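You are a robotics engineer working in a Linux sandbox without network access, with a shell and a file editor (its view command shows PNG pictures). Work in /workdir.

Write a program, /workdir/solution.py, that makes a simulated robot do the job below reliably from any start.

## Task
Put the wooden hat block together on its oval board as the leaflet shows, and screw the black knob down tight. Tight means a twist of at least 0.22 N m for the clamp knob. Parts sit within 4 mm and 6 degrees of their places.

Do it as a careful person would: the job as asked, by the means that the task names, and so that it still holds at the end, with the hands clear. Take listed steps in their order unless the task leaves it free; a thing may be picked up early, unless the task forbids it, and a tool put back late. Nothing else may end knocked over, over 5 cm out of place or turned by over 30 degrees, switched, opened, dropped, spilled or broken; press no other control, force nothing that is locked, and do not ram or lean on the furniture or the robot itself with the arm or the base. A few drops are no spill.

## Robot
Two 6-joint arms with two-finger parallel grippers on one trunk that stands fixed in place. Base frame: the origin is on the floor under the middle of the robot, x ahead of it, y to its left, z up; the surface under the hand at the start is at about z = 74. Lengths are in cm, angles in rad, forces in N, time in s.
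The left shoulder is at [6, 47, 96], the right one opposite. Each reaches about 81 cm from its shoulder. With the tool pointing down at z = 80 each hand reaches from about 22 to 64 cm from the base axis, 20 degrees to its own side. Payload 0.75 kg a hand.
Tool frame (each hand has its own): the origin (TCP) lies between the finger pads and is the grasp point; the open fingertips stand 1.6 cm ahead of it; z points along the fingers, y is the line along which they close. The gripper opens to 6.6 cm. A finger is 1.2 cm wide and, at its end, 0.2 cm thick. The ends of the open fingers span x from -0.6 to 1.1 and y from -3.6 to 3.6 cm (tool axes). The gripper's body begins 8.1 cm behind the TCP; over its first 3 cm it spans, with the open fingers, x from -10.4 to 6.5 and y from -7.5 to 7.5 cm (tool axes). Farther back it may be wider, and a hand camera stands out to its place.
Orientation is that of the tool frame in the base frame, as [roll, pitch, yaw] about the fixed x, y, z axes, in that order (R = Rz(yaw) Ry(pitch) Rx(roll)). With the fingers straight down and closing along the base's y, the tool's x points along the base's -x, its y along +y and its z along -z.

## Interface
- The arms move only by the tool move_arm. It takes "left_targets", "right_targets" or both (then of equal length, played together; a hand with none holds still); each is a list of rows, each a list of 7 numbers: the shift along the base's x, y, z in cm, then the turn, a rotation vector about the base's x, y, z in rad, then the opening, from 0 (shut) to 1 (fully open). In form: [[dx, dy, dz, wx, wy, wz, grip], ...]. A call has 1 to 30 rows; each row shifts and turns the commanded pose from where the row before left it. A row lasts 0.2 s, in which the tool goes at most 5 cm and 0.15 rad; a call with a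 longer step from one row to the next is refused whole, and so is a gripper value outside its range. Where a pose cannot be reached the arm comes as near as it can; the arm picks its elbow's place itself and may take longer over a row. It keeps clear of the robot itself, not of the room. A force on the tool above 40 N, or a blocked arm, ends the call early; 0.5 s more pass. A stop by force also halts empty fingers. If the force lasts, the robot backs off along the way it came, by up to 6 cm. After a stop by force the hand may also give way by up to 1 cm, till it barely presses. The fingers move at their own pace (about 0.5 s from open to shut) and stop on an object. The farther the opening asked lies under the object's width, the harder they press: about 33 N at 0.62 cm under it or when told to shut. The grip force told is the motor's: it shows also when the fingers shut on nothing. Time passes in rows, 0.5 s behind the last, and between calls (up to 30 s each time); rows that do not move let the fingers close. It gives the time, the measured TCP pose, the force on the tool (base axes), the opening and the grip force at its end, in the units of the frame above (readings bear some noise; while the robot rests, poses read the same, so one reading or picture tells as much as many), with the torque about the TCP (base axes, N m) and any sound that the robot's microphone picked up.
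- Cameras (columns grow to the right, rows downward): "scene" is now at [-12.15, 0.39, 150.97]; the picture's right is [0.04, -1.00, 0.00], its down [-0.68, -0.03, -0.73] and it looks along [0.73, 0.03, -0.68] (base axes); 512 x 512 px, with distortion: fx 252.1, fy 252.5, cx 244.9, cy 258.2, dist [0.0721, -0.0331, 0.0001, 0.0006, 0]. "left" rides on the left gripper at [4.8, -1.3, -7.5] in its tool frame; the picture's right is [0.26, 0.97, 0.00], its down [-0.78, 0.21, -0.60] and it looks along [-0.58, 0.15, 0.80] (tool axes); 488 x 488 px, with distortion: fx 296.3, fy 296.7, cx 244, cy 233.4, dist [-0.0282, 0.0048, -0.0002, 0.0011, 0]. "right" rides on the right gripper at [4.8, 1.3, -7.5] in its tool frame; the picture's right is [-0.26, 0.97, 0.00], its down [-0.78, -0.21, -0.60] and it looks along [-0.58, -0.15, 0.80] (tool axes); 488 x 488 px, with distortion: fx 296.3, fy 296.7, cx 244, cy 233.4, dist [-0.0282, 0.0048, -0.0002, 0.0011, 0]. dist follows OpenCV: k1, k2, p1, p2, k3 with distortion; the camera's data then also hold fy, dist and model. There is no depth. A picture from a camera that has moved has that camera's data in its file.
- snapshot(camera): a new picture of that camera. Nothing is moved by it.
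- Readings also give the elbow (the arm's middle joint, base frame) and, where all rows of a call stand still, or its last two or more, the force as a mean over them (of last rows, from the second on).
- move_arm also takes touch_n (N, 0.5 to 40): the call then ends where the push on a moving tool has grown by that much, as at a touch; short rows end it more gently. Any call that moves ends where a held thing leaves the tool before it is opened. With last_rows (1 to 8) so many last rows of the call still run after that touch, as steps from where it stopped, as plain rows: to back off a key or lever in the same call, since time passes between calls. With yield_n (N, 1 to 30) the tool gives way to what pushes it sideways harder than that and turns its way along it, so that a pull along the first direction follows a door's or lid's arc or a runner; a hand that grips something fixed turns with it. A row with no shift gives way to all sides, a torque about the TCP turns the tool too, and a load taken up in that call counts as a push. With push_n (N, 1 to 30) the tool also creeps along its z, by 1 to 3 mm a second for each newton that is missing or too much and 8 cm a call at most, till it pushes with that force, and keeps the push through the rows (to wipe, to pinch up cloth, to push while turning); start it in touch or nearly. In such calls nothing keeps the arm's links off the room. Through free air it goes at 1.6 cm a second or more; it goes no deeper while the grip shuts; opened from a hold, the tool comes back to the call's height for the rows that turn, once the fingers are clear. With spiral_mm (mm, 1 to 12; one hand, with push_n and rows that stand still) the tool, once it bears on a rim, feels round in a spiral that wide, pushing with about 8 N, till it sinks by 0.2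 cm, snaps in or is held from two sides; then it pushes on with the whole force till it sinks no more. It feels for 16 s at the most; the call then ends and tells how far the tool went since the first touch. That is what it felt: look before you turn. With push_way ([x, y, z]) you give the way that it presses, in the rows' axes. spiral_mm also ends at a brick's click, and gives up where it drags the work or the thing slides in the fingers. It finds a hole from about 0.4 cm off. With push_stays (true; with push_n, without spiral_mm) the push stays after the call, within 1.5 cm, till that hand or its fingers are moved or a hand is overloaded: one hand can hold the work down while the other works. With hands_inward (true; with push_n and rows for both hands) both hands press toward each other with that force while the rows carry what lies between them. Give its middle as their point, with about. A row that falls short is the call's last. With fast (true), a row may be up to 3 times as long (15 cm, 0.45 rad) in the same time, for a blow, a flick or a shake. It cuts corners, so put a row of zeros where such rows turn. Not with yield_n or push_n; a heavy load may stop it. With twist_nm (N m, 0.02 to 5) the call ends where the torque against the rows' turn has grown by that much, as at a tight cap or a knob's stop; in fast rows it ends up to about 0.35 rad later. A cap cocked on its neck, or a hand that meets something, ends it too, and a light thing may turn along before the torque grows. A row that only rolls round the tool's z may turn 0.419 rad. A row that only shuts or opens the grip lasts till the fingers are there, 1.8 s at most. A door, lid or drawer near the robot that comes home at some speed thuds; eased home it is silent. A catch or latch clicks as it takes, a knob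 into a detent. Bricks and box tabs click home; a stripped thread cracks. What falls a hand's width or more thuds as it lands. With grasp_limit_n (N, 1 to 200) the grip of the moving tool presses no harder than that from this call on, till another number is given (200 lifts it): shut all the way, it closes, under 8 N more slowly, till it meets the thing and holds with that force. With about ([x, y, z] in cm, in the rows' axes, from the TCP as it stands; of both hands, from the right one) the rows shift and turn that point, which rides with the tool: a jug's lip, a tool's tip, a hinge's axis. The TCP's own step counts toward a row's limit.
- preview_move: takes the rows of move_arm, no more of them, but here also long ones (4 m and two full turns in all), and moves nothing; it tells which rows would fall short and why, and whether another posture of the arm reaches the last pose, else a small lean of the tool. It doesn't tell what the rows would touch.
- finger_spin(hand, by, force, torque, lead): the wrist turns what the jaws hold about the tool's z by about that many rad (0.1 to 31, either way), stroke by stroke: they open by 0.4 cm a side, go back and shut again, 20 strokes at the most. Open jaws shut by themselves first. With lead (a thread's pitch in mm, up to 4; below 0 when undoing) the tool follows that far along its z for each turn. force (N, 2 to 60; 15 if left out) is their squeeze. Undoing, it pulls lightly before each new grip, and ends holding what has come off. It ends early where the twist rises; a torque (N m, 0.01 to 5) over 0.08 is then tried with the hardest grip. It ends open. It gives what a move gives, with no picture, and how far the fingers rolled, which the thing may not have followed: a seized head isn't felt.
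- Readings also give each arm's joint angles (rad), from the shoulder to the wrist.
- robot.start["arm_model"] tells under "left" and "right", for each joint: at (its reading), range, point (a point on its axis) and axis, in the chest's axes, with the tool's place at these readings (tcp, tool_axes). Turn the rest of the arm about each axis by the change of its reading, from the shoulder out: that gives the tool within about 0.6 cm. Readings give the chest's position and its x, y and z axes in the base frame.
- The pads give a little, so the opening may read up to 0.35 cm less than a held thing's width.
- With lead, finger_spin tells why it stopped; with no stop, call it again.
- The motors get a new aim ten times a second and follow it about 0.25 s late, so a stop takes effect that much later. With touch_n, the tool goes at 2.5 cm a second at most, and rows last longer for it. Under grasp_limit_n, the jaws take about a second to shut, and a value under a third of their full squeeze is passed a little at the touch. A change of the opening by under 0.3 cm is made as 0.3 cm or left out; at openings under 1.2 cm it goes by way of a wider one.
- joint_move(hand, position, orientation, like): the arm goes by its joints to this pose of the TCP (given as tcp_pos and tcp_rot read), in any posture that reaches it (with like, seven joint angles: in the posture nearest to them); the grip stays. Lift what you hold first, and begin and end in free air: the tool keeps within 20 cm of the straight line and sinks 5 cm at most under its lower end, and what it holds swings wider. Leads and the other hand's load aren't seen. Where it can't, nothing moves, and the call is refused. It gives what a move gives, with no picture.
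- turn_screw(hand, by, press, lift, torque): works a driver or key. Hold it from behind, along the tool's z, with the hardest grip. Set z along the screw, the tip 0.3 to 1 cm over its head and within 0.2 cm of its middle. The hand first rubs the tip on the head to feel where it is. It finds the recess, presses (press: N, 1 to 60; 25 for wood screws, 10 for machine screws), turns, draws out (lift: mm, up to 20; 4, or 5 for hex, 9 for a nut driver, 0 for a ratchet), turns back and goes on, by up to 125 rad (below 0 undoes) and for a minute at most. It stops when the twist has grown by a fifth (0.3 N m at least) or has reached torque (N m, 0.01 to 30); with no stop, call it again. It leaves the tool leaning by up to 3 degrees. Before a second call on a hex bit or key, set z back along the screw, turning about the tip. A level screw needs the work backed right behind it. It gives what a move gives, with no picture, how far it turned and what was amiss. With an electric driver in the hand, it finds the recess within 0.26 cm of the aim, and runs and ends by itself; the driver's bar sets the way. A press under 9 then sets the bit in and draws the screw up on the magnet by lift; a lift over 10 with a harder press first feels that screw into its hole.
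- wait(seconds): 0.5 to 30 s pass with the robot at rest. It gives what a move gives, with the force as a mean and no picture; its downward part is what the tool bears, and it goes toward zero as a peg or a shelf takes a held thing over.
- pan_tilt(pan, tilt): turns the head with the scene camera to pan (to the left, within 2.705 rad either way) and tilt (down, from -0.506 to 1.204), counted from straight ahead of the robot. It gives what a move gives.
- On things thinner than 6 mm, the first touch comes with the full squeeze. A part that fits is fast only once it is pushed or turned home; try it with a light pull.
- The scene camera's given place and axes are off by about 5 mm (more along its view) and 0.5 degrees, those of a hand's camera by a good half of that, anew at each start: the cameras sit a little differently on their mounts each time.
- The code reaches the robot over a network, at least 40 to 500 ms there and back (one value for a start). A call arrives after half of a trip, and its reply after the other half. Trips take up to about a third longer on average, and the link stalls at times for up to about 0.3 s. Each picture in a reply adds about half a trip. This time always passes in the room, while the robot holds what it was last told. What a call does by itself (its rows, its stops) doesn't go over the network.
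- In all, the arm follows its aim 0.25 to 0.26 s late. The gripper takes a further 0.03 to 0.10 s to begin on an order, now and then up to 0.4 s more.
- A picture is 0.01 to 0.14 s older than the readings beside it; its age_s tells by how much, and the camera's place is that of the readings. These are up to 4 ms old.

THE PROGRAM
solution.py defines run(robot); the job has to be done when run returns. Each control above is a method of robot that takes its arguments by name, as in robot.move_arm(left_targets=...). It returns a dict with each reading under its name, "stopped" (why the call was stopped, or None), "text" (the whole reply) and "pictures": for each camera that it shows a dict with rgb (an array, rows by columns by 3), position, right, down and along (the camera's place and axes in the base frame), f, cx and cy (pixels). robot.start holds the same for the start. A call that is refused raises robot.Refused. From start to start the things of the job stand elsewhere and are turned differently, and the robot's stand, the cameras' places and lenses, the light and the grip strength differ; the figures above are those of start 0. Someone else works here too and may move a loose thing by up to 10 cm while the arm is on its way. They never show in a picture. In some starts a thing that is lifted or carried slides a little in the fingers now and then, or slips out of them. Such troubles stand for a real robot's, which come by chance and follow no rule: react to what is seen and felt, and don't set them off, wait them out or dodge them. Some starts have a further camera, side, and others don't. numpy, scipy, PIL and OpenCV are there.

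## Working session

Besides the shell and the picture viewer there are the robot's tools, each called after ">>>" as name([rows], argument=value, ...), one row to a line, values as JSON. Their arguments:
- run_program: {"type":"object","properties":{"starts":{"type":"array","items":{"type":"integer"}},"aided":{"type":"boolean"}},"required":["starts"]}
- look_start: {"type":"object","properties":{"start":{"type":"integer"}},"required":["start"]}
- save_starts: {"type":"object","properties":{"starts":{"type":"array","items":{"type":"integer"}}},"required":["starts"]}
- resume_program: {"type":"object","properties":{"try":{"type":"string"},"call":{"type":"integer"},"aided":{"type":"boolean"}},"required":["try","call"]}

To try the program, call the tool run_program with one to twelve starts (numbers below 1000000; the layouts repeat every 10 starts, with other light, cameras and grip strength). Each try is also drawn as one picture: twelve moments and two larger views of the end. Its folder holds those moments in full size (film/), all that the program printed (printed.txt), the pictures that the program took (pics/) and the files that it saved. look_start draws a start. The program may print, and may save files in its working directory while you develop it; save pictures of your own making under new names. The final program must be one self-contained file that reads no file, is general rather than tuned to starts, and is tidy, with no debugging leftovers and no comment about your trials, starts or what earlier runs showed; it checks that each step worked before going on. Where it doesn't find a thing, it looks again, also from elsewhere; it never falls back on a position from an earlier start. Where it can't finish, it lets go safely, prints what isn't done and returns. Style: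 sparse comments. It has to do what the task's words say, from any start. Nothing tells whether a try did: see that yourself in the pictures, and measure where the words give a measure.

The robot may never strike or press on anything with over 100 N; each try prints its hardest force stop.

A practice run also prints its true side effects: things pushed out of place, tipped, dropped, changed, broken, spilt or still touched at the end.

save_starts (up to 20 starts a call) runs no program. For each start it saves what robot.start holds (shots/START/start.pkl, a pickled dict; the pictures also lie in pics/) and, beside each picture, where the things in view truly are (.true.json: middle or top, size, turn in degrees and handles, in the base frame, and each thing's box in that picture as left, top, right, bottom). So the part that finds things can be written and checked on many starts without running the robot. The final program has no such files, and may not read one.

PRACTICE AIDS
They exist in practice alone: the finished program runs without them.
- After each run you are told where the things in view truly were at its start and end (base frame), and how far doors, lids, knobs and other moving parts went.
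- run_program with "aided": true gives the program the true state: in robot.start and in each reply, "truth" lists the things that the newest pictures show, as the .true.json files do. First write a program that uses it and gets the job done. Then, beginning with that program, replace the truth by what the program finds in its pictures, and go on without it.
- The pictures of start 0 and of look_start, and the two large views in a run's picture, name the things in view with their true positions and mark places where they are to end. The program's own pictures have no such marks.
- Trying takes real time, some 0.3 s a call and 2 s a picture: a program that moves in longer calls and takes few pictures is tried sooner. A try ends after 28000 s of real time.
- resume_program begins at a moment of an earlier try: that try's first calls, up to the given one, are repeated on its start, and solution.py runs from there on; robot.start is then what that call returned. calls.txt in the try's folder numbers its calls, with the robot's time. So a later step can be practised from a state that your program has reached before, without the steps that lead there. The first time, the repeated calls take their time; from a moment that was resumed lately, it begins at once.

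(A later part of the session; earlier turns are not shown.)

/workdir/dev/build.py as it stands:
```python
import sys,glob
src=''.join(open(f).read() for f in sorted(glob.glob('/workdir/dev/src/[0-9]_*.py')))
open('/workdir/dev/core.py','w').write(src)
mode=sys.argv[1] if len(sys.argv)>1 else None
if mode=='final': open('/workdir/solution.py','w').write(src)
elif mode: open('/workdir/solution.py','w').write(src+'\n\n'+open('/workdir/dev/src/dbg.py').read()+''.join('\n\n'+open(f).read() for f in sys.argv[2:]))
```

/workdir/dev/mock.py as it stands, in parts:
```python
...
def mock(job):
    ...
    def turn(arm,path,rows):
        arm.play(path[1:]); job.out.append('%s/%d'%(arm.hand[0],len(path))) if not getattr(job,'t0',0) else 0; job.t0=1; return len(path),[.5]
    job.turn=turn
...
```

```bash
cd /workdir/dev; sed -i "s/return len(path),\[.5\]/return len(path),[.25]/; s/job.out.append('%s\/%d'%(arm.hand\[0\],len(path))) if not getattr(job,'t0',0) else 0; job.t0=1;/job.out.append('%s\/%d lean %.0f'%(arm.hand[0],len(path),np.degrees(np.arccos(-arm.pose(path[0])[2,2]))));/" mock.py; grep -n "def turn" -A1 mock.py; (timeout 560 python mock.py 0 2 4 6 8 > /tmp/m1.txt 2>&1 &) ; timeout 560 python mock.py 1 3 5 7 9 > /tmp/m2.txt 2>&1; sleep 15; cat /tmp/m1.txt /tmp/m2.txt | cut -c1-330
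```

```text
26:    def turn(arm,path,rows):
27-        arm.play(path[1:]); job.out.append('%s/%d lean %.0f'%(arm.hand[0],len(path),np.degrees(np.arccos(-arm.pose(path[0])[2,2])))); return len(path),[.25]
0 robot 824s looks 137 cpu 31s OK ['short 2(41 -19)>(38 -13)', 'side 2(52 -21)>(41 -10)', 'end 2(62 -12)>(38 -7)', 'centre 1(41 -42)>(32 -4)', 'l/41 lean 0', 'l/8 lean 0']
/workdir/dev/mock.py:27: RuntimeWarning: invalid value encountered in arccos
  arm.play(path[1:]); job.out.append('%s/%d lean %.0f'%(arm.hand[0],len(path),np.degrees(np.arccos(-arm.pose(path[0])[2,2])))); return len(path),[.25]
2 robot 735s looks 122 cpu 22s OK ['end 2(71 -26)>(58 -19)', 'l/41 lean nan', 'l/8 lean 0']
4 robot 641s looks 122 cpu 28s OK ['end 1(58 19)>(52 19)', 'r/16 lean 21', 'r/8 lean 18']
6 robot 665s looks 117 cpu 18s OK ['l/41 lean 0', 'l/8 lean 0']
8 robot 756s looks 127 cpu 26s OK ['short 2(51 -8)>(35 -4)', 'centre 1(45 -28)>(32 -4)', 'l/41 lean 0', 'l/8 lean 0']
1 robot 656s looks 122 cpu 27s OK ['end 1(64 10)>(44 22)', 'r/16 lean 21', 'r/8 lean 18']
3 robot 754s looks 132 cpu 30s OK ['side 1(63 35)>(61 40)', 'end 1(70 21)>(44 25)', 'centre 1(54 -43)>(32 -10)', 'l/17 lean 18', 'l/8 lean 12']
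5 robot 739s looks 137 cpu 35s OK ['end 2(69 6)>(41 -19)', 'side 2(60 -19)>(32 -4)', 'end 1(66 34)>(49 28)', 'centre 1(61 -36)>(32 -7)', 'l/17 lean 15', 'l/8 lean 12']
7 robot 702s looks 127 cpu 21s OK ['short 1(40 25)>(35 13)', 'side 1(59 32)>(32 13)', 'r/16 lean 18', 'r/8 lean 15']
/workdir/dev/mock.py:27: RuntimeWarning: invalid value encountered in arccos
  arm.play(path[1:]); job.out.append('%s/%d lean %.0f'%(arm.hand[0],len(path),np.degrees(np.arccos(-arm.pose(path[0])[2,2])))); return len(path),[.25]
9 robot 820s looks 137 cpu 31s OK ['long 2(36 -21)>(35 -10)', 'side 2(68 -27)>(35 -7)', 'end 2(65 -5)>(35 1)', 'centre 1(49 -9)>(35 -1)', 'l/41 lean 0', 'l/8 lean nan']
```

```bash
cd /workdir/dev; python build.py final; cat smoke.py | head -30; timeout 500 python smoke.py 2>&1 | tail -5; cp ../solution.py final_064.py; rm -rf src_064; cp -r src src_064
```

```text
import sys,os,pickle,glob,tempfile
src=open('/workdir/solution.py').read()
st=pickle.load(open(sorted(glob.glob('/workdir/shots/*/start.pkl'))[0],'rb'))
os.chdir(tempfile.mkdtemp())
class R:
    class Refused(Exception): pass
    start=st; n=0
    def __getattr__(s,n):
        def f(**k):
            R.n+=1
            if R.n>3: raise KeyboardInterrupt('smoke end')
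            return {**st,'stopped':None,'text':''}
        return f
g={'__name__':'nowhere'}
exec(compile(src,'solution','exec'),g)
try: g['run'](R())
except KeyboardInterrupt as e: print('ok',e)
print(os.listdir('.'), open('log.txt').read()[:500] if os.path.exists('log.txt') else '')
ok smoke end
[] 
```

>>> run_program(starts=[52,54,40,51,42,43,44,45,46,57,48,49])

```text
start 52: the program ran to its end; ended at 2496 s after 1177 calls; force stops 0; side effects: none; picture: runs/064_start52/film.png
truly, at the start (base frame, cm): block board middle [42.1, 6.5, 80.8], turned -177.0 degrees; long brim piece middle [30.0, 37.1, 75.1], turned -87.0 degrees; long brim piece middle [30.7, -24.6, 75.1], turned -87.0 degrees; short brim piece middle [41.6, 31.3, 75.1], turned 173.0 degrees; short brim piece middle [41.8, -21.8, 75.1], turned 176.0 degrees; crown side piece middle [57.0, 46.8, 78.6], turned 2.0 degrees; crown side piece middle [51.7, -27.1, 78.6], turned 94.0 degrees; crown end piece middle [54.1, 27.5, 78.2], turned -19.0 degrees; crown end piece middle [70.7, -25.9, 78.2], turned 12.0 degrees; centre block middle [45.2, -44.8, 78.2], turned -38.0 degrees; dark crease bar middle [54.3, 36.6, 75.0], turned 5.0 degrees; clamp knob middle [35.4, 53.5, 75.0], turned 75.0 degrees
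truly, at the end (base frame, cm): block board middle [42.1, 6.5, 80.8], turned -177.0 degrees; long brim piece middle [41.6, 15.3, 76.9], turned -177.0 degrees; long brim piece middle [42.6, -2.3, 76.9], turned 4.0 degrees; short brim piece middle [52.8, 7.2, 76.9], turned 3.0 degrees; short brim piece middle [31.4, 5.9, 76.9], turned -177.0 degrees; crown side piece middle [41.9, 11.8, 80.4], turned -177.0 degrees; crown side piece middle [42.2, 1.3, 80.4], turned 3.0 degrees; crown end piece middle [48.7, 6.7, 80.0], turned 3.0 degrees; crown end piece middle [35.5, 6.3, 80.0], turned -177.0 degrees; dark crease bar middle [42.2, 6.6, 85.2], turned 2.0 degrees; clamp knob middle [42.1, 6.5, 87.2], turned -120.0 degrees
Taking it up afresh: the crown end piece left the fingers.
Taking it up afresh: the centre block does not go in.
Taking it up afresh: the centre block does not go in.
Taking it up afresh: the centre block does not go in.
Taking it up afresh: the centre block does not go in.
Taking it up afresh: the centre block does not go in.
The hat block is together, and the knob resisted 0.54 N m.

start 54: the program ran to its end; ended at 1542 s after 690 calls; force stops 0; side effects: none; picture: runs/064_start54/film.png
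truly, at the start (base frame, cm): block board middle [45.5, 0.0, 80.8], turned -90.0 degrees; long brim piece middle [31.5, 30.1, 75.1], turned -80.0 degrees; long brim piece middle [30.7, -33.7, 75.1], turned -92.0 degrees; short brim piece middle [48.3, 49.7, 75.1], turned -9.0 degrees; short brim piece middle [45.2, -25.1, 75.1], turned -180.0 degrees; crown side piece middle [59.4, 34.0, 78.6], turned -106.0 degrees; crown side piece middle [61.3, -39.1, 78.6], turned 95.0 degrees; crown end piece middle [58.4, 19.4, 78.2], turned -79.0 degrees; crown end piece middle [59.3, -20.7, 78.2], turned -103.0 degrees; centre block middle [34.6, -50.4, 78.2], turned -20.0 degrees; dark crease bar middle [46.0, 24.2, 75.0], turned -129.0 degrees; clamp knob middle [42.4, 35.6, 75.0], turned -167.0 degrees
truly, at the end (base frame, cm): block board middle [44.8, 0.6, 80.8], turned -91.0 degrees; long brim piece middle [53.6, 0.5, 76.9], turned 89.0 degrees; long brim piece middle [36.0, 0.8, 76.9], turned -91.0 degrees; short brim piece middle [45.0, 11.3, 76.9], turned 89.0 degrees; short brim piece middle [44.7, -10.0, 76.9], turned -91.0 degrees; crown side piece middle [39.6, 0.6, 80.4], turned -90.0 degrees; crown side piece middle [50.1, 0.6, 80.4], turned 90.0 degrees; crown end piece middle [44.8, 7.2, 80.0], turned 89.0 degrees; crown end piece middle [44.8, -6.0, 80.0], turned -90.0 degrees; centre block middle [44.8, 0.5, 80.0], turned -90.0 degrees; dark crease bar middle [44.9, 0.5, 85.2], turned 89.0 degrees; clamp knob middle [44.8, 0.6, 87.2], turned -66.0 degrees
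Taking it up afresh: the crown end piece slid in the fingers.
The hat block is together, and the knob resisted 0.51 N m.

start 40: the program ran to its end; ended at 1512 s after 756 calls; force stops 0; side effects: none; picture: runs/064_start40/film.png
truly, at the start (base frame, cm): block board middle [46.6, 10.0, 80.8], turned 170.0 degrees; long brim piece middle [31.6, 38.8, 75.1], turned -90.0 degrees; long brim piece middle [31.0, -21.0, 75.1], turned -87.0 degrees; short brim piece middle [43.1, 38.8, 75.1], turned -174.0 degrees; short brim piece middle [41.2, -19.4, 75.1], turned -177.0 degrees; crown side piece middle [62.1, 47.4, 78.6], turned -94.0 degrees; crown side piece middle [51.6, -20.9, 78.6], turned -75.0 degrees; crown end piece middle [53.5, 31.6, 78.2], turned -132.0 degrees; crown end piece middle [62.4, -12.1, 78.2], turned -25.0 degrees; centre block middle [41.4, -41.5, 78.2], turned 80.0 degrees; dark crease bar middle [49.3, 59.5, 75.0], turned -165.0 degrees; clamp knob middle [44.9, 51.2, 75.0], turned 27.0 degrees; leaflet middle [79.2, 10.1, 87.3], turned -89.0 degrees
truly, at the end (base frame, cm): block board middle [46.6, 10.0, 80.8], turned 170.0 degrees; long brim piece middle [48.1, 18.6, 76.9], turned 170.0 degrees; long brim piece middle [45.1, 1.3, 76.9], turned -10.0 degrees; short brim piece middle [36.1, 11.8, 76.9], turned 170.0 degrees; short brim piece middle [57.2, 8.2, 76.9], turned -10.0 degrees; crown side piece middle [47.4, 15.2, 80.4], turned 171.0 degrees; crown side piece middle [45.7, 4.8, 80.4], turned -10.0 degrees; crown end piece middle [53.1, 8.7, 80.0], turned -9.0 degrees; crown end piece middle [40.1, 11.0, 80.0], turned 170.0 degrees; dark crease bar middle [46.7, 10.0, 85.2], turned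 170.0 degrees; clamp knob middle [46.6, 10.0, 87.2], turned 91.0 degrees
The hat block is together, and the knob resisted 0.49 N m.

start 51: the program ran to its end; ended at 1374 s after 675 calls; force stops 0; side effects: none; picture: runs/064_start51/film.png
truly, at the start (base frame, cm): block board middle [45.5, 0.0, 80.8], turned -90.0 degrees; long brim piece middle [31.7, 31.0, 75.1], turned -87.0 degrees; long brim piece middle [31.2, -34.4, 75.1], turned -94.0 degrees; short brim piece middle [42.6, 27.8, 75.1], turned -170.0 degrees; short brim piece middle [43.4, -26.9, 75.1], turned -155.0 degrees; crown side piece middle [60.8, 36.3, 78.6], turned -85.0 degrees; crown side piece middle [73.2, -27.6, 78.6], turned 7.0 degrees; crown end piece middle [64.4, 10.4, 78.2], turned -104.0 degrees; crown end piece middle [57.5, -21.4, 78.2], turned -68.0 degrees; centre block middle [58.0, -32.7, 78.2], turned 151.0 degrees; dark crease bar middle [56.6, 21.3, 75.0], turned 2.0 degrees; clamp knob middle [50.8, 35.7, 75.0], turned -86.0 degrees
truly, at the end (base frame, cm): block board middle [45.2, -0.4, 80.8], turned -90.0 degrees; long brim piece middle [36.4, -0.3, 76.9], turned -90.0 degrees; long brim piece middle [53.8, -0.5, 76.9], turned 90.0 degrees; short brim piece middle [45.2, 10.3, 76.9], turned 90.0 degrees; short brim piece middle [45.0, -11.1, 76.9], turned -90.0 degrees; crown side piece middle [39.9, -0.3, 80.4], turned -91.0 degrees; crown side piece middle [50.1, -0.5, 80.4], turned 90.0 degrees; crown end piece middle [45.0, 6.1, 80.0], turned 89.0 degrees; crown end piece middle [44.9, -7.1, 80.0], turned -91.0 degrees; dark crease bar middle [45.1, -0.4, 85.2], turned -91.0 degrees; clamp knob middle [45.2, -0.4, 87.2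], turned -25.0 degrees
Taking it up afresh: the crown side piece left the fingers.
The hat block is together, and the knob resisted 0.52 N m.

start 42: the program ran to its end; ended at 1476 s after 753 calls; force stops 0; side effects: none; picture: runs/064_start42/film.png
truly, at the start (base frame, cm): block board middle [42.1, 6.5, 80.8], turned -177.0 degrees; long brim piece middle [30.0, 37.1, 75.1], turned -87.0 degrees; long brim piece middle [30.7, -24.6, 75.1], turned -87.0 degrees; short brim piece middle [41.6, 31.3, 75.1], turned 173.0 degrees; short brim piece middle [41.8, -21.8, 75.1], turned 176.0 degrees; crown side piece middle [57.0, 46.8, 78.6], turned 2.0 degrees; crown side piece middle [51.7, -27.1, 78.6], turned 94.0 degrees; crown end piece middle [54.1, 27.5, 78.2], turned -19.0 degrees; crown end piece middle [70.7, -25.9, 78.2], turned 12.0 degrees; centre block middle [45.2, -44.8, 78.2], turned -38.0 degrees; dark crease bar middle [54.3, 36.6, 75.0], turned 5.0 degrees; clamp knob middle [35.4, 53.5, 75.0], turned 75.0 degrees
truly, at the end (base frame, cm): block board middle [42.2, 6.5, 80.8], turned -177.0 degrees; long brim piece middle [41.7, 15.3, 76.9], turned -177.0 degrees; long brim piece middle [42.6, -2.3, 76.9], turned 3.0 degrees; short brim piece middle [52.9, 7.0, 76.9], turned 3.0 degrees; short brim piece middle [31.5, 5.9, 76.9], turned -177.0 degrees; crown side piece middle [42.1, 11.7, 80.4], turned -179.0 degrees; crown side piece middle [42.3, 1.3, 80.4], turned 2.0 degrees; crown end piece middle [48.9, 6.7, 80.0], turned 1.0 degrees; crown end piece middle [35.5, 6.2, 80.0], turned -178.0 degrees; centre block middle [42.1, 6.5, 80.0], turned -178.0 degrees; dark crease bar middle [42.2, 6.5,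 85.2], turned 2.0 degrees; clamp knob middle [42.2, 6.5, 87.2], turned -121.0 degrees
The hat block is together, and the knob resisted 0.57 N m.

start 43: the program ran to its end; ended at 1411 s after 755 calls; force stops 0; side effects: none; picture: runs/064_start43/film.png
truly, at the start (base frame, cm): block board middle [48.7, 4.5, 80.8], turned -91.0 degrees; long brim piece middle [35.3, 40.2, 75.1], turned -88.0 degrees; long brim piece middle [34.3, -28.3, 75.1], turned 99.0 degrees; short brim piece middle [44.9, 32.4, 75.1], turned -179.0 degrees; short brim piece middle [45.6, -21.0, 75.1], turned 176.0 degrees; crown side piece middle [62.9, 34.7, 78.6], turned -79.0 degrees; crown side piece middle [65.3, -30.6, 78.6], turned -150.0 degrees; crown end piece middle [69.5, 20.8, 78.2], turned -83.0 degrees; crown end piece middle [53.7, -17.8, 78.2], turned -90.0 degrees; centre block middle [54.1, -42.8, 78.2], turned 164.0 degrees; dark crease bar middle [53.5, 32.8, 75.0], turned -92.0 degrees; clamp knob middle [43.9, 48.1, 75.0], turned 77.0 degrees
truly, at the end (base frame, cm): block board middle [48.0, 5.5, 80.8], turned -92.0 degrees; long brim piece middle [56.7, 5.2, 76.9], turned 88.0 degrees; long brim piece middle [39.2, 5.9, 76.9], turned -92.0 degrees; short brim piece middle [48.4, 16.2, 76.9], turned 88.0 degrees; short brim piece middle [47.5, -5.1, 76.9], turned -92.0 degrees; crown side piece middle [53.2, 5.6, 80.4], turned 89.0 degrees; crown side piece middle [42.8, 5.9, 80.4], turned -93.0 degrees; crown end piece middle [48.2, 12.2, 80.0], turned 88.0 degrees; crown end piece middle [47.6, -0.9, 80.0], turned -93.0 degrees; dark crease bar middle [48.0, 5.4, 85.2], turned 89.0 degrees; clamp knob middle [48.0,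 5.5, 87.2], turned -120.0 degrees
The hat block is together, and the knob resisted 0.47 N m.

start 44: the program ran to its end; ended at 1401 s after 700 calls; force stops 0; side effects: none; picture: runs/064_start44/film.png
truly, at the start (base frame, cm): block board middle [45.5, 0.0, 80.8], turned -90.0 degrees; long brim piece middle [31.5, 30.1, 75.1], turned -79.0 degrees; long brim piece middle [30.7, -33.7, 75.1], turned -92.0 degrees; short brim piece middle [48.3, 49.8, 75.1], turned -9.0 degrees; short brim piece middle [45.2, -25.1, 75.1], turned -180.0 degrees; crown side piece middle [59.3, 34.1, 78.6], turned -106.0 degrees; crown side piece middle [61.4, -39.1, 78.6], turned 95.0 degrees; crown end piece middle [58.4, 19.4, 78.2], turned -79.0 degrees; crown end piece middle [59.3, -20.7, 78.2], turned -103.0 degrees; centre block middle [34.6, -50.4, 78.2], turned -20.0 degrees; dark crease bar middle [46.0, 24.2, 75.0], turned -129.0 degrees; clamp knob middle [42.4, 35.6, 75.0], turned -167.0 degrees
truly, at the end (base frame, cm): block board middle [45.4, -0.2, 80.8], turned -90.0 degrees; long brim piece middle [36.6, -0.1, 76.9], turned -90.0 degrees; long brim piece middle [54.0, -0.2, 76.9], turned 90.0 degrees; short brim piece middle [45.3, 10.5, 76.9], turned 89.0 degrees; short brim piece middle [45.3, -10.9, 76.9], turned -90.0 degrees; crown side piece middle [40.1, 0.0, 80.4], turned -91.0 degrees; crown side piece middle [50.4, -0.2, 80.4], turned 90.0 degrees; crown end piece middle [45.2, 6.4, 80.0], turned 89.0 degrees; crown end piece middle [45.3, -6.8, 80.0], turned -90.0 degrees; dark crease bar middle [45.4, -0.3, 85.2], turned -91.0 degrees; clamp knob middle [45.4, -0.2, 87.2], turned -74.0 degrees
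Taking it up afresh: the crown end piece is not where it was.
The hat block is together, and the knob resisted 0.47 N m.

start 45: the program ran to its end; ended at 1514 s after 791 calls; force stops 0; side effects: none; picture: runs/064_start45/film.png
truly, at the start (base frame, cm): block board middle [49.6, 6.3, 80.8], turned -88.0 degrees; long brim piece middle [33.6, 38.5, 75.1], turned 93.0 degrees; long brim piece middle [34.6, -29.3, 75.1], turned 89.0 degrees; short brim piece middle [43.5, 34.0, 75.1], turned 2.0 degrees; short brim piece middle [45.1, -24.7, 75.1], turned -179.0 degrees; crown side piece middle [64.7, 53.0, 78.6], turned 73.0 degrees; crown side piece middle [59.7, -19.2, 78.6], turned 37.0 degrees; crown end piece middle [66.0, 33.8, 78.2], turned -110.0 degrees; crown end piece middle [69.2, 6.1, 78.2], turned 29.0 degrees; centre block middle [60.8, -36.3, 78.2], turned 25.0 degrees; dark crease bar middle [55.9, 34.3, 75.0], turned -68.0 degrees; clamp knob middle [47.8, 51.1, 75.0], turned 83.0 degrees
truly, at the end (base frame, cm): block board middle [49.4, 6.6, 80.8], turned -88.0 degrees; long brim piece middle [58.2, 7.0, 76.9], turned 92.0 degrees; long brim piece middle [40.6, 6.3, 76.9], turned -88.0 degrees; short brim piece middle [49.0, 17.3, 76.9], turned 92.0 degrees; short brim piece middle [49.8, -4.0, 76.9], turned -88.0 degrees; crown side piece middle [44.2, 6.5, 80.4], turned -88.0 degrees; crown side piece middle [54.6, 7.0, 80.4], turned 93.0 degrees; crown end piece middle [49.7, 0.2, 80.0], turned -87.0 degrees; crown end piece middle [49.0, 13.2, 80.0], turned 92.0 degrees; centre block middle [49.4, 6.7, 80.0], turned 94.0 degrees; dark crease bar middle [49.4, 6.7, 85.2], turned 92.0 degrees;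 clamp knob middle [49.4, 6.6, 87.2], turned 149.0 degrees
Taking it up afresh: the right arm does not reach.
The hat block is together, and the knob resisted 0.54 N m.

start 46: the program ran to its end; ended at 1170 s after 615 calls; force stops 0; side effects: none; picture: runs/064_start46/film.png
truly, at the start (base frame, cm): block board middle [44.5, 7.6, 80.8], turned -91.0 degrees; long brim piece middle [29.4, 41.7, 75.1], turned -87.0 degrees; long brim piece middle [31.1, -24.5, 75.1], turned -98.0 degrees; short brim piece middle [39.3, 32.7, 75.1], turned -177.0 degrees; short brim piece middle [50.1, -18.7, 75.1], turned 47.0 degrees; crown side piece middle [59.4, 46.2, 78.6], turned -98.0 degrees; crown side piece middle [67.8, -24.9, 78.6], turned -104.0 degrees; crown end piece middle [41.8, 51.7, 78.2], turned 93.0 degrees; crown end piece middle [63.7, 10.8, 78.2], turned -123.0 degrees; centre block middle [46.8, -37.2, 78.2], turned 55.0 degrees; dark crease bar middle [49.3, 40.4, 75.0], turned -104.0 degrees; clamp knob middle [51.7, 27.4, 75.0], turned -144.0 degrees
truly, at the end (base frame, cm): block board middle [44.5, 7.6, 80.8], turned -91.0 degrees; long brim piece middle [53.2, 7.5, 76.9], turned 89.0 degrees; long brim piece middle [35.7, 7.7, 76.9], turned -91.0 degrees; short brim piece middle [44.7, 18.2, 76.9], turned 89.0 degrees; short brim piece middle [44.2, -3.1, 76.9], turned -91.0 degrees; crown side piece middle [49.7, 7.6, 80.4], turned 89.0 degrees; crown side piece middle [39.2, 7.6, 80.4], turned -91.0 degrees; crown end piece middle [44.5, 14.2, 80.0], turned 90.0 degrees; crown end piece middle [44.2, 1.0, 80.0], turned -91.0 degrees; centre block middle [44.5, 7.7, 80.0], turned -90.0 degrees; dark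 crease bar middle [44.4, 7.6, 85.2], turned 89.0 degrees; clamp knob middle [44.5, 7.6, 87.2], turned -18.0 degrees
Taking it up afresh: the crease bar left the fingers.
Taking it up afresh: the crease bar left the fingers.
The hat block is together, and the knob resisted 0.58 N m.

start 57: the program ran to its end; ended at 1565 s after 731 calls; force stops 0; side effects: none; picture: runs/064_start57/film.png
truly, at the start (base frame, cm): block board middle [48.0, -3.2, 80.8], turned 177.0 degrees; long brim piece middle [29.9, 35.5, 75.1], turned -89.0 degrees; long brim piece middle [31.6, -31.3, 75.1], turned -90.0 degrees; short brim piece middle [39.5, 25.2, 75.1], turned -179.0 degrees; short brim piece middle [56.4, -48.9, 75.1], turned -163.0 degrees; crown side piece middle [59.0, 32.4, 78.6], turned -92.0 degrees; crown side piece middle [68.3, -31.0, 78.6], turned 177.0 degrees; crown end piece middle [53.8, 16.7, 78.2], turned -124.0 degrees; crown end piece middle [42.9, -23.3, 78.2], turned 93.0 degrees; centre block middle [44.4, -40.9, 78.2], turned -130.0 degrees; dark crease bar middle [48.6, 28.5, 75.0], turned -89.0 degrees; clamp knob middle [48.7, 47.4, 75.0], turned 45.0 degrees
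truly, at the end (base frame, cm): block board middle [48.0, -3.2, 80.8], turned 177.0 degrees; long brim piece middle [48.6, 5.6, 76.9], turned 177.0 degrees; long brim piece middle [47.6, -12.0, 76.9], turned -3.0 degrees; short brim piece middle [37.4, -2.7, 76.9], turned 177.0 degrees; short brim piece middle [58.7, -3.7, 76.9], turned -3.0 degrees; crown side piece middle [47.7, -8.4, 80.4], turned -3.0 degrees; crown side piece middle [48.4, 2.0, 80.4], turned 177.0 degrees; crown end piece middle [41.4, -2.8, 80.0], turned 177.0 degrees; crown end piece middle [54.6, -3.5, 80.0], turned -3.0 degrees; dark crease bar middle [48.1, -3.3, 85.2], turned 177.0 degrees; clamp knob middle [48.0, -3.2, 87.2], turned 140.0 degrees
Taking it up afresh: the short brim piece left the fingers.
Taking it up afresh: the crease bar sits oddly in the fingers.
The hat block is together, and the knob resisted 0.42 N m.

start 48: the program ran to its end; ended at 1263 s after 664 calls; force stops 0; side effects: none; picture: runs/064_start48/film.png
truly, at the start (base frame, cm): block board middle [42.3, 15.1, 80.8], turned -91.0 degrees; long brim piece middle [30.6, 44.7, 75.1], turned -86.0 degrees; long brim piece middle [31.3, -15.1, 75.1], turned -100.0 degrees; short brim piece middle [40.9, 41.7, 75.1], turned -177.0 degrees; short brim piece middle [51.4, -8.0, 75.1], turned 99.0 degrees; crown side piece middle [61.6, 48.1, 78.6], turned 96.0 degrees; crown side piece middle [55.4, -23.1, 78.6], turned -98.0 degrees; crown end piece middle [61.9, 25.4, 78.2], turned -63.0 degrees; crown end piece middle [75.8, -22.8, 78.2], turned -170.0 degrees; centre block middle [44.7, -27.7, 78.2], turned 56.0 degrees; dark crease bar middle [52.6, 48.4, 75.0], turned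 -92.0 degrees; clamp knob middle [39.5, 63.9, 75.0], turned -178.0 degrees; leaflet middle [79.5, 10.8, 87.3], turned -88.0 degrees
truly, at the end (base frame, cm): block board middle [42.3, 15.1, 80.8], turned -91.0 degrees; long brim piece middle [51.1, 15.0, 76.9], turned 89.0 degrees; long brim piece middle [33.5, 15.3, 76.9], turned -91.0 degrees; short brim piece middle [42.2, 4.4, 76.9], turned -91.0 degrees; short brim piece middle [42.5, 25.9, 76.9], turned 89.0 degrees; crown side piece middle [47.6, 15.2, 80.4], turned 90.0 degrees; crown side piece middle [37.1, 15.3, 80.4], turned -91.0 degrees; crown end piece middle [42.5, 21.8, 80.0], turned 89.0 degrees; crown end piece middle [42.5, 8.6, 80.0], turned -90.0 degrees; centre block middle [42.4, 15.1, 80.0], turned -91.0 degrees; dark crease bar middle [42.3, 15.1, 85.2], turned -91.0 degrees; clamp knob middle [42.3, 15.1, 87.2], turned 128.0 degrees
The hat block is together, and the knob resisted 0.53 N m.

start 49: the program ran to its end; ended at 353 s after 168 calls; force stops 0; side effects: none; picture: runs/064_start49/film.png
truly, at the start (base frame, cm): block board middle [50.5, 15.0, 80.8], turned -90.0 degrees; long brim piece middle [44.9, 60.0, 75.1], turned 167.0 degrees; long brim piece middle [35.6, -21.0, 75.1], turned -97.0 degrees; short brim piece middle [43.8, 40.6, 75.1], turned 178.0 degrees; short brim piece middle [49.5, -28.7, 75.1], turned 167.0 degrees; crown side piece middle [63.6, 49.2, 78.6], turned -105.0 degrees; crown side piece middle [68.2, -27.1, 78.6], turned -160.0 degrees; crown end piece middle [69.7, 32.1, 78.2], turned 10.0 degrees; crown end piece middle [65.4, -5.4, 78.2], turned -59.0 degrees; centre block middle [49.4, -9.3, 78.2],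 turned 81.0 degrees; dark crease bar middle [53.6, 42.8, 75.0], turned -88.0 degrees; clamp knob middle [32.5, 33.4, 75.0], turned 170.0 degrees
truly, at the end (base frame, cm): block board middle [55.3, 19.6, 80.8], turned -86.0 degrees; long brim piece middle [46.7, 18.9, 76.9], turned -85.0 degrees; long brim piece middle [35.6, -21.0, 75.1], turned -97.0 degrees; short brim piece middle [43.8, 40.6, 75.1], turned 178.0 degrees; short brim piece middle [49.5, -28.7, 75.1], turned 167.0 degrees; crown side piece middle [63.6, 49.2, 78.6], turned -105.0 degrees; crown side piece middle [68.2, -27.1, 78.6], turned -160.0 degrees; crown end piece middle [69.7, 32.1, 78.2], turned 10.0 degrees; crown end piece middle [65.4, -5.4, 78.2], turned -59.0 degrees; centre block middle [49.4, -9.3, 78.2], turned 81.0 degrees; dark crease bar middle [53.6, 42.8, 75.0], turned -88.0 degrees; clamp knob middle [32.5, 33.4, 75.0], turned 170.0 degrees
Taking it up afresh: the board has been moved.
Taking it up afresh: the long brim piece is out of reach.
Taking it up afresh: the long brim piece is out of reach.
Taking it up afresh: the long brim piece is out of reach.
Taking it up afresh: the long brim piece is out of reach.
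Taking it up afresh: the long brim piece is out of reach.
Taking it up afresh: the long brim piece is out of reach.
Taking it up afresh: the long brim piece is out of reach.
Taking it up afresh: the long brim piece is out of reach.
Taking it up afresh: the long brim piece is out of reach.
Taking it up afresh: the long brim piece is out of reach.
Taking it up afresh: the long brim piece is out of reach.
Taking it up afresh: the long brim piece is out of reach.
Taking it up afresh: the long brim piece is out of reach.
Taking it up afresh: the long brim piece is out of reach.
Taking it up afresh: the long brim piece is out of reach.
Taking it up afresh: the long brim piece is out of reach.
Taking it up afresh: the long brim piece is out of reach.
Taking it up afresh: the long brim piece is out of reach.
Taking it up afresh: the long brim piece is out of reach.
Taking it up afresh: the long brim piece is out of reach.
Taking it up afresh: the long brim piece is out of reach.
Taking it up afresh: the long brim piece is out of reach.
Taking it up afresh: the long brim piece is out of reach.
Not done: a long brim piece is not in its place; a short brim piece is not in its place; a short brim piece is not in its place; a crown side piece is not in its place; a crown side piece is not in its place; a crown end piece is not in its place; a crown end piece is not in its place; a centre block is not in its place; a crease bar is not in its place; a clamp knob is not in its place; the knob is not known to be tight.
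```

```bash
cd /workdir; ls runs/064_start49 runs/064_start49/pics | head -80; cat runs/064_start49/calls.txt | awk 'NR>60' | cut -c1-110 | head -120
```

```text
runs/064_start49:
calls.txt
film
film.png
pics
printed.txt
solution.py

runs/064_start49/pics:
000_left.json
000_left.png
000_right.json
000_right.png
000_scene.json
000_scene.png
010_scene.json
010_scene.png
013_left.json
013_left.png
016_scene.json
016_scene.png
019_left.json
019_left.png
021_left.json
021_left.png
024_left.json
024_left.png
027_left.json
027_left.png
030_scene.json
030_scene.png
033_right.json
033_right.png
035_right.json
035_right.png
038_right.json
038_right.png
041_right.json
041_right.png
044_scene.json
044_scene.png
045_scene.json
045_scene.png
047_left.json
047_left.png
051_left.json
051_left.png
057_left.json
057_left.png
061_left.json
061_left.png
066_left.json
066_left.png
068_left.json
068_left.png
070_left.json
070_left.png
074_left.json
074_left.png
076_scene.json
076_scene.png
077_scene.json
077_scene.png
079_left.json
079_left.png
082_scene.json
082_scene.png
083_scene.json
083_scene.png
085_left.json
085_left.png
088_scene.json
088_scene.png
089_scene.json
089_scene.png
091_left.json
091_left.png
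093_scene.json
093_scene.png
094_scene.json
61 141.8 s snapshot
62 145.6 s move_arm
63 145.8 s snapshot
64 146.9 s snapshot
65 151.5 s move_arm
66 151.7 s snapshot
67 155.5 s move_arm
68 155.7 s snapshot
69 156.8 s snapshot
70 161.1 s move_arm
71 161.3 s snapshot
72 164.9 s move_arm
73 165.1 s snapshot
74 166.3 s snapshot
75 170.9 s move_arm
76 171.1 s snapshot
77 174.9 s move_arm
78 175.1 s snapshot
79 176.2 s snapshot
80 180.7 s move_arm
81 180.9 s snapshot
82 184.7 s move_arm
83 184.9 s snapshot
84 186.1 s snapshot
85 190.6 s move_arm
86 190.8 s snapshot
87 194.5 s move_arm
88 194.7 s snapshot
89 195.8 s snapshot
90 200.2 s move_arm
91 200.5 s snapshot
92 204.1 s move_arm
93 204.3 s snapshot
94 205.3 s snapshot
95 209.8 s move_arm
96 210.1 s snapshot
97 213.7 s move_arm
98 213.9 s snapshot
99 215.0 s snapshot
100 219.7 s move_arm
101 219.9 s snapshot
102 223.7 s move_arm
103 224.0 s snapshot
104 225.1 s snapshot
105 229.8 s move_arm
106 230.0 s snapshot
107 233.8 s move_arm
108 234.0 s snapshot
109 235.1 s snapshot
110 239.9 s move_arm
111 240.1 s snapshot
112 243.9 s move_arm
113 244.1 s snapshot
114 245.2 s snapshot
115 250.0 s move_arm
116 250.2 s snapshot
117 254.0 s move_arm
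118 254.2 s snapshot
119 255.3 s snapshot
120 259.8 s move_arm
121 259.9 s snapshot
122 263.6 s move_arm
123 263.8 s snapshot
124 264.9 s snapshot
125 269.5 s move_arm
126 269.7 s snapshot
127 273.5 s move_arm
128 273.8 s snapshot
129 274.8 s snapshot
130 279.3 s move_arm
131 279.5 s snapshot
132 283.2 s move_arm
133 283.4 s snapshot
134 284.5 s snapshot
135 289.2 s move_arm
136 289.4 s snapshot
137 293.2 s move_arm
138 293.4 s snapshot
139 294.6 s snapshot
140 299.1 s move_arm
141 299.4 s snapshot
142 303.0 s move_arm
143 303.2 s snapshot
144 304.3 s snapshot
145 309.0 s move_arm
146 309.2 s snapshot
147 313.1 s move_arm
148 313.3 s snapshot
149 314.4 s snapshot
150 319.0 s move_arm
151 319.2 s snapshot
152 322.9 s move_arm
153 323.1 s snapshot
154 324.2 s snapshot
155 328.7 s move_arm
156 328.9 s snapshot
157 332.6 s move_arm
158 332.8 s snapshot
159 333.9 s snapshot
160 338.5 s move_arm
161 338.7 s snapshot
162 342.6 s move_arm
163 342.8 s snapshot
164 343.9 s snapshot
165 348.6 s move_arm
166 348.8 s snapshot
167 352.6 s move_arm
168 352.8 s snapshot
```

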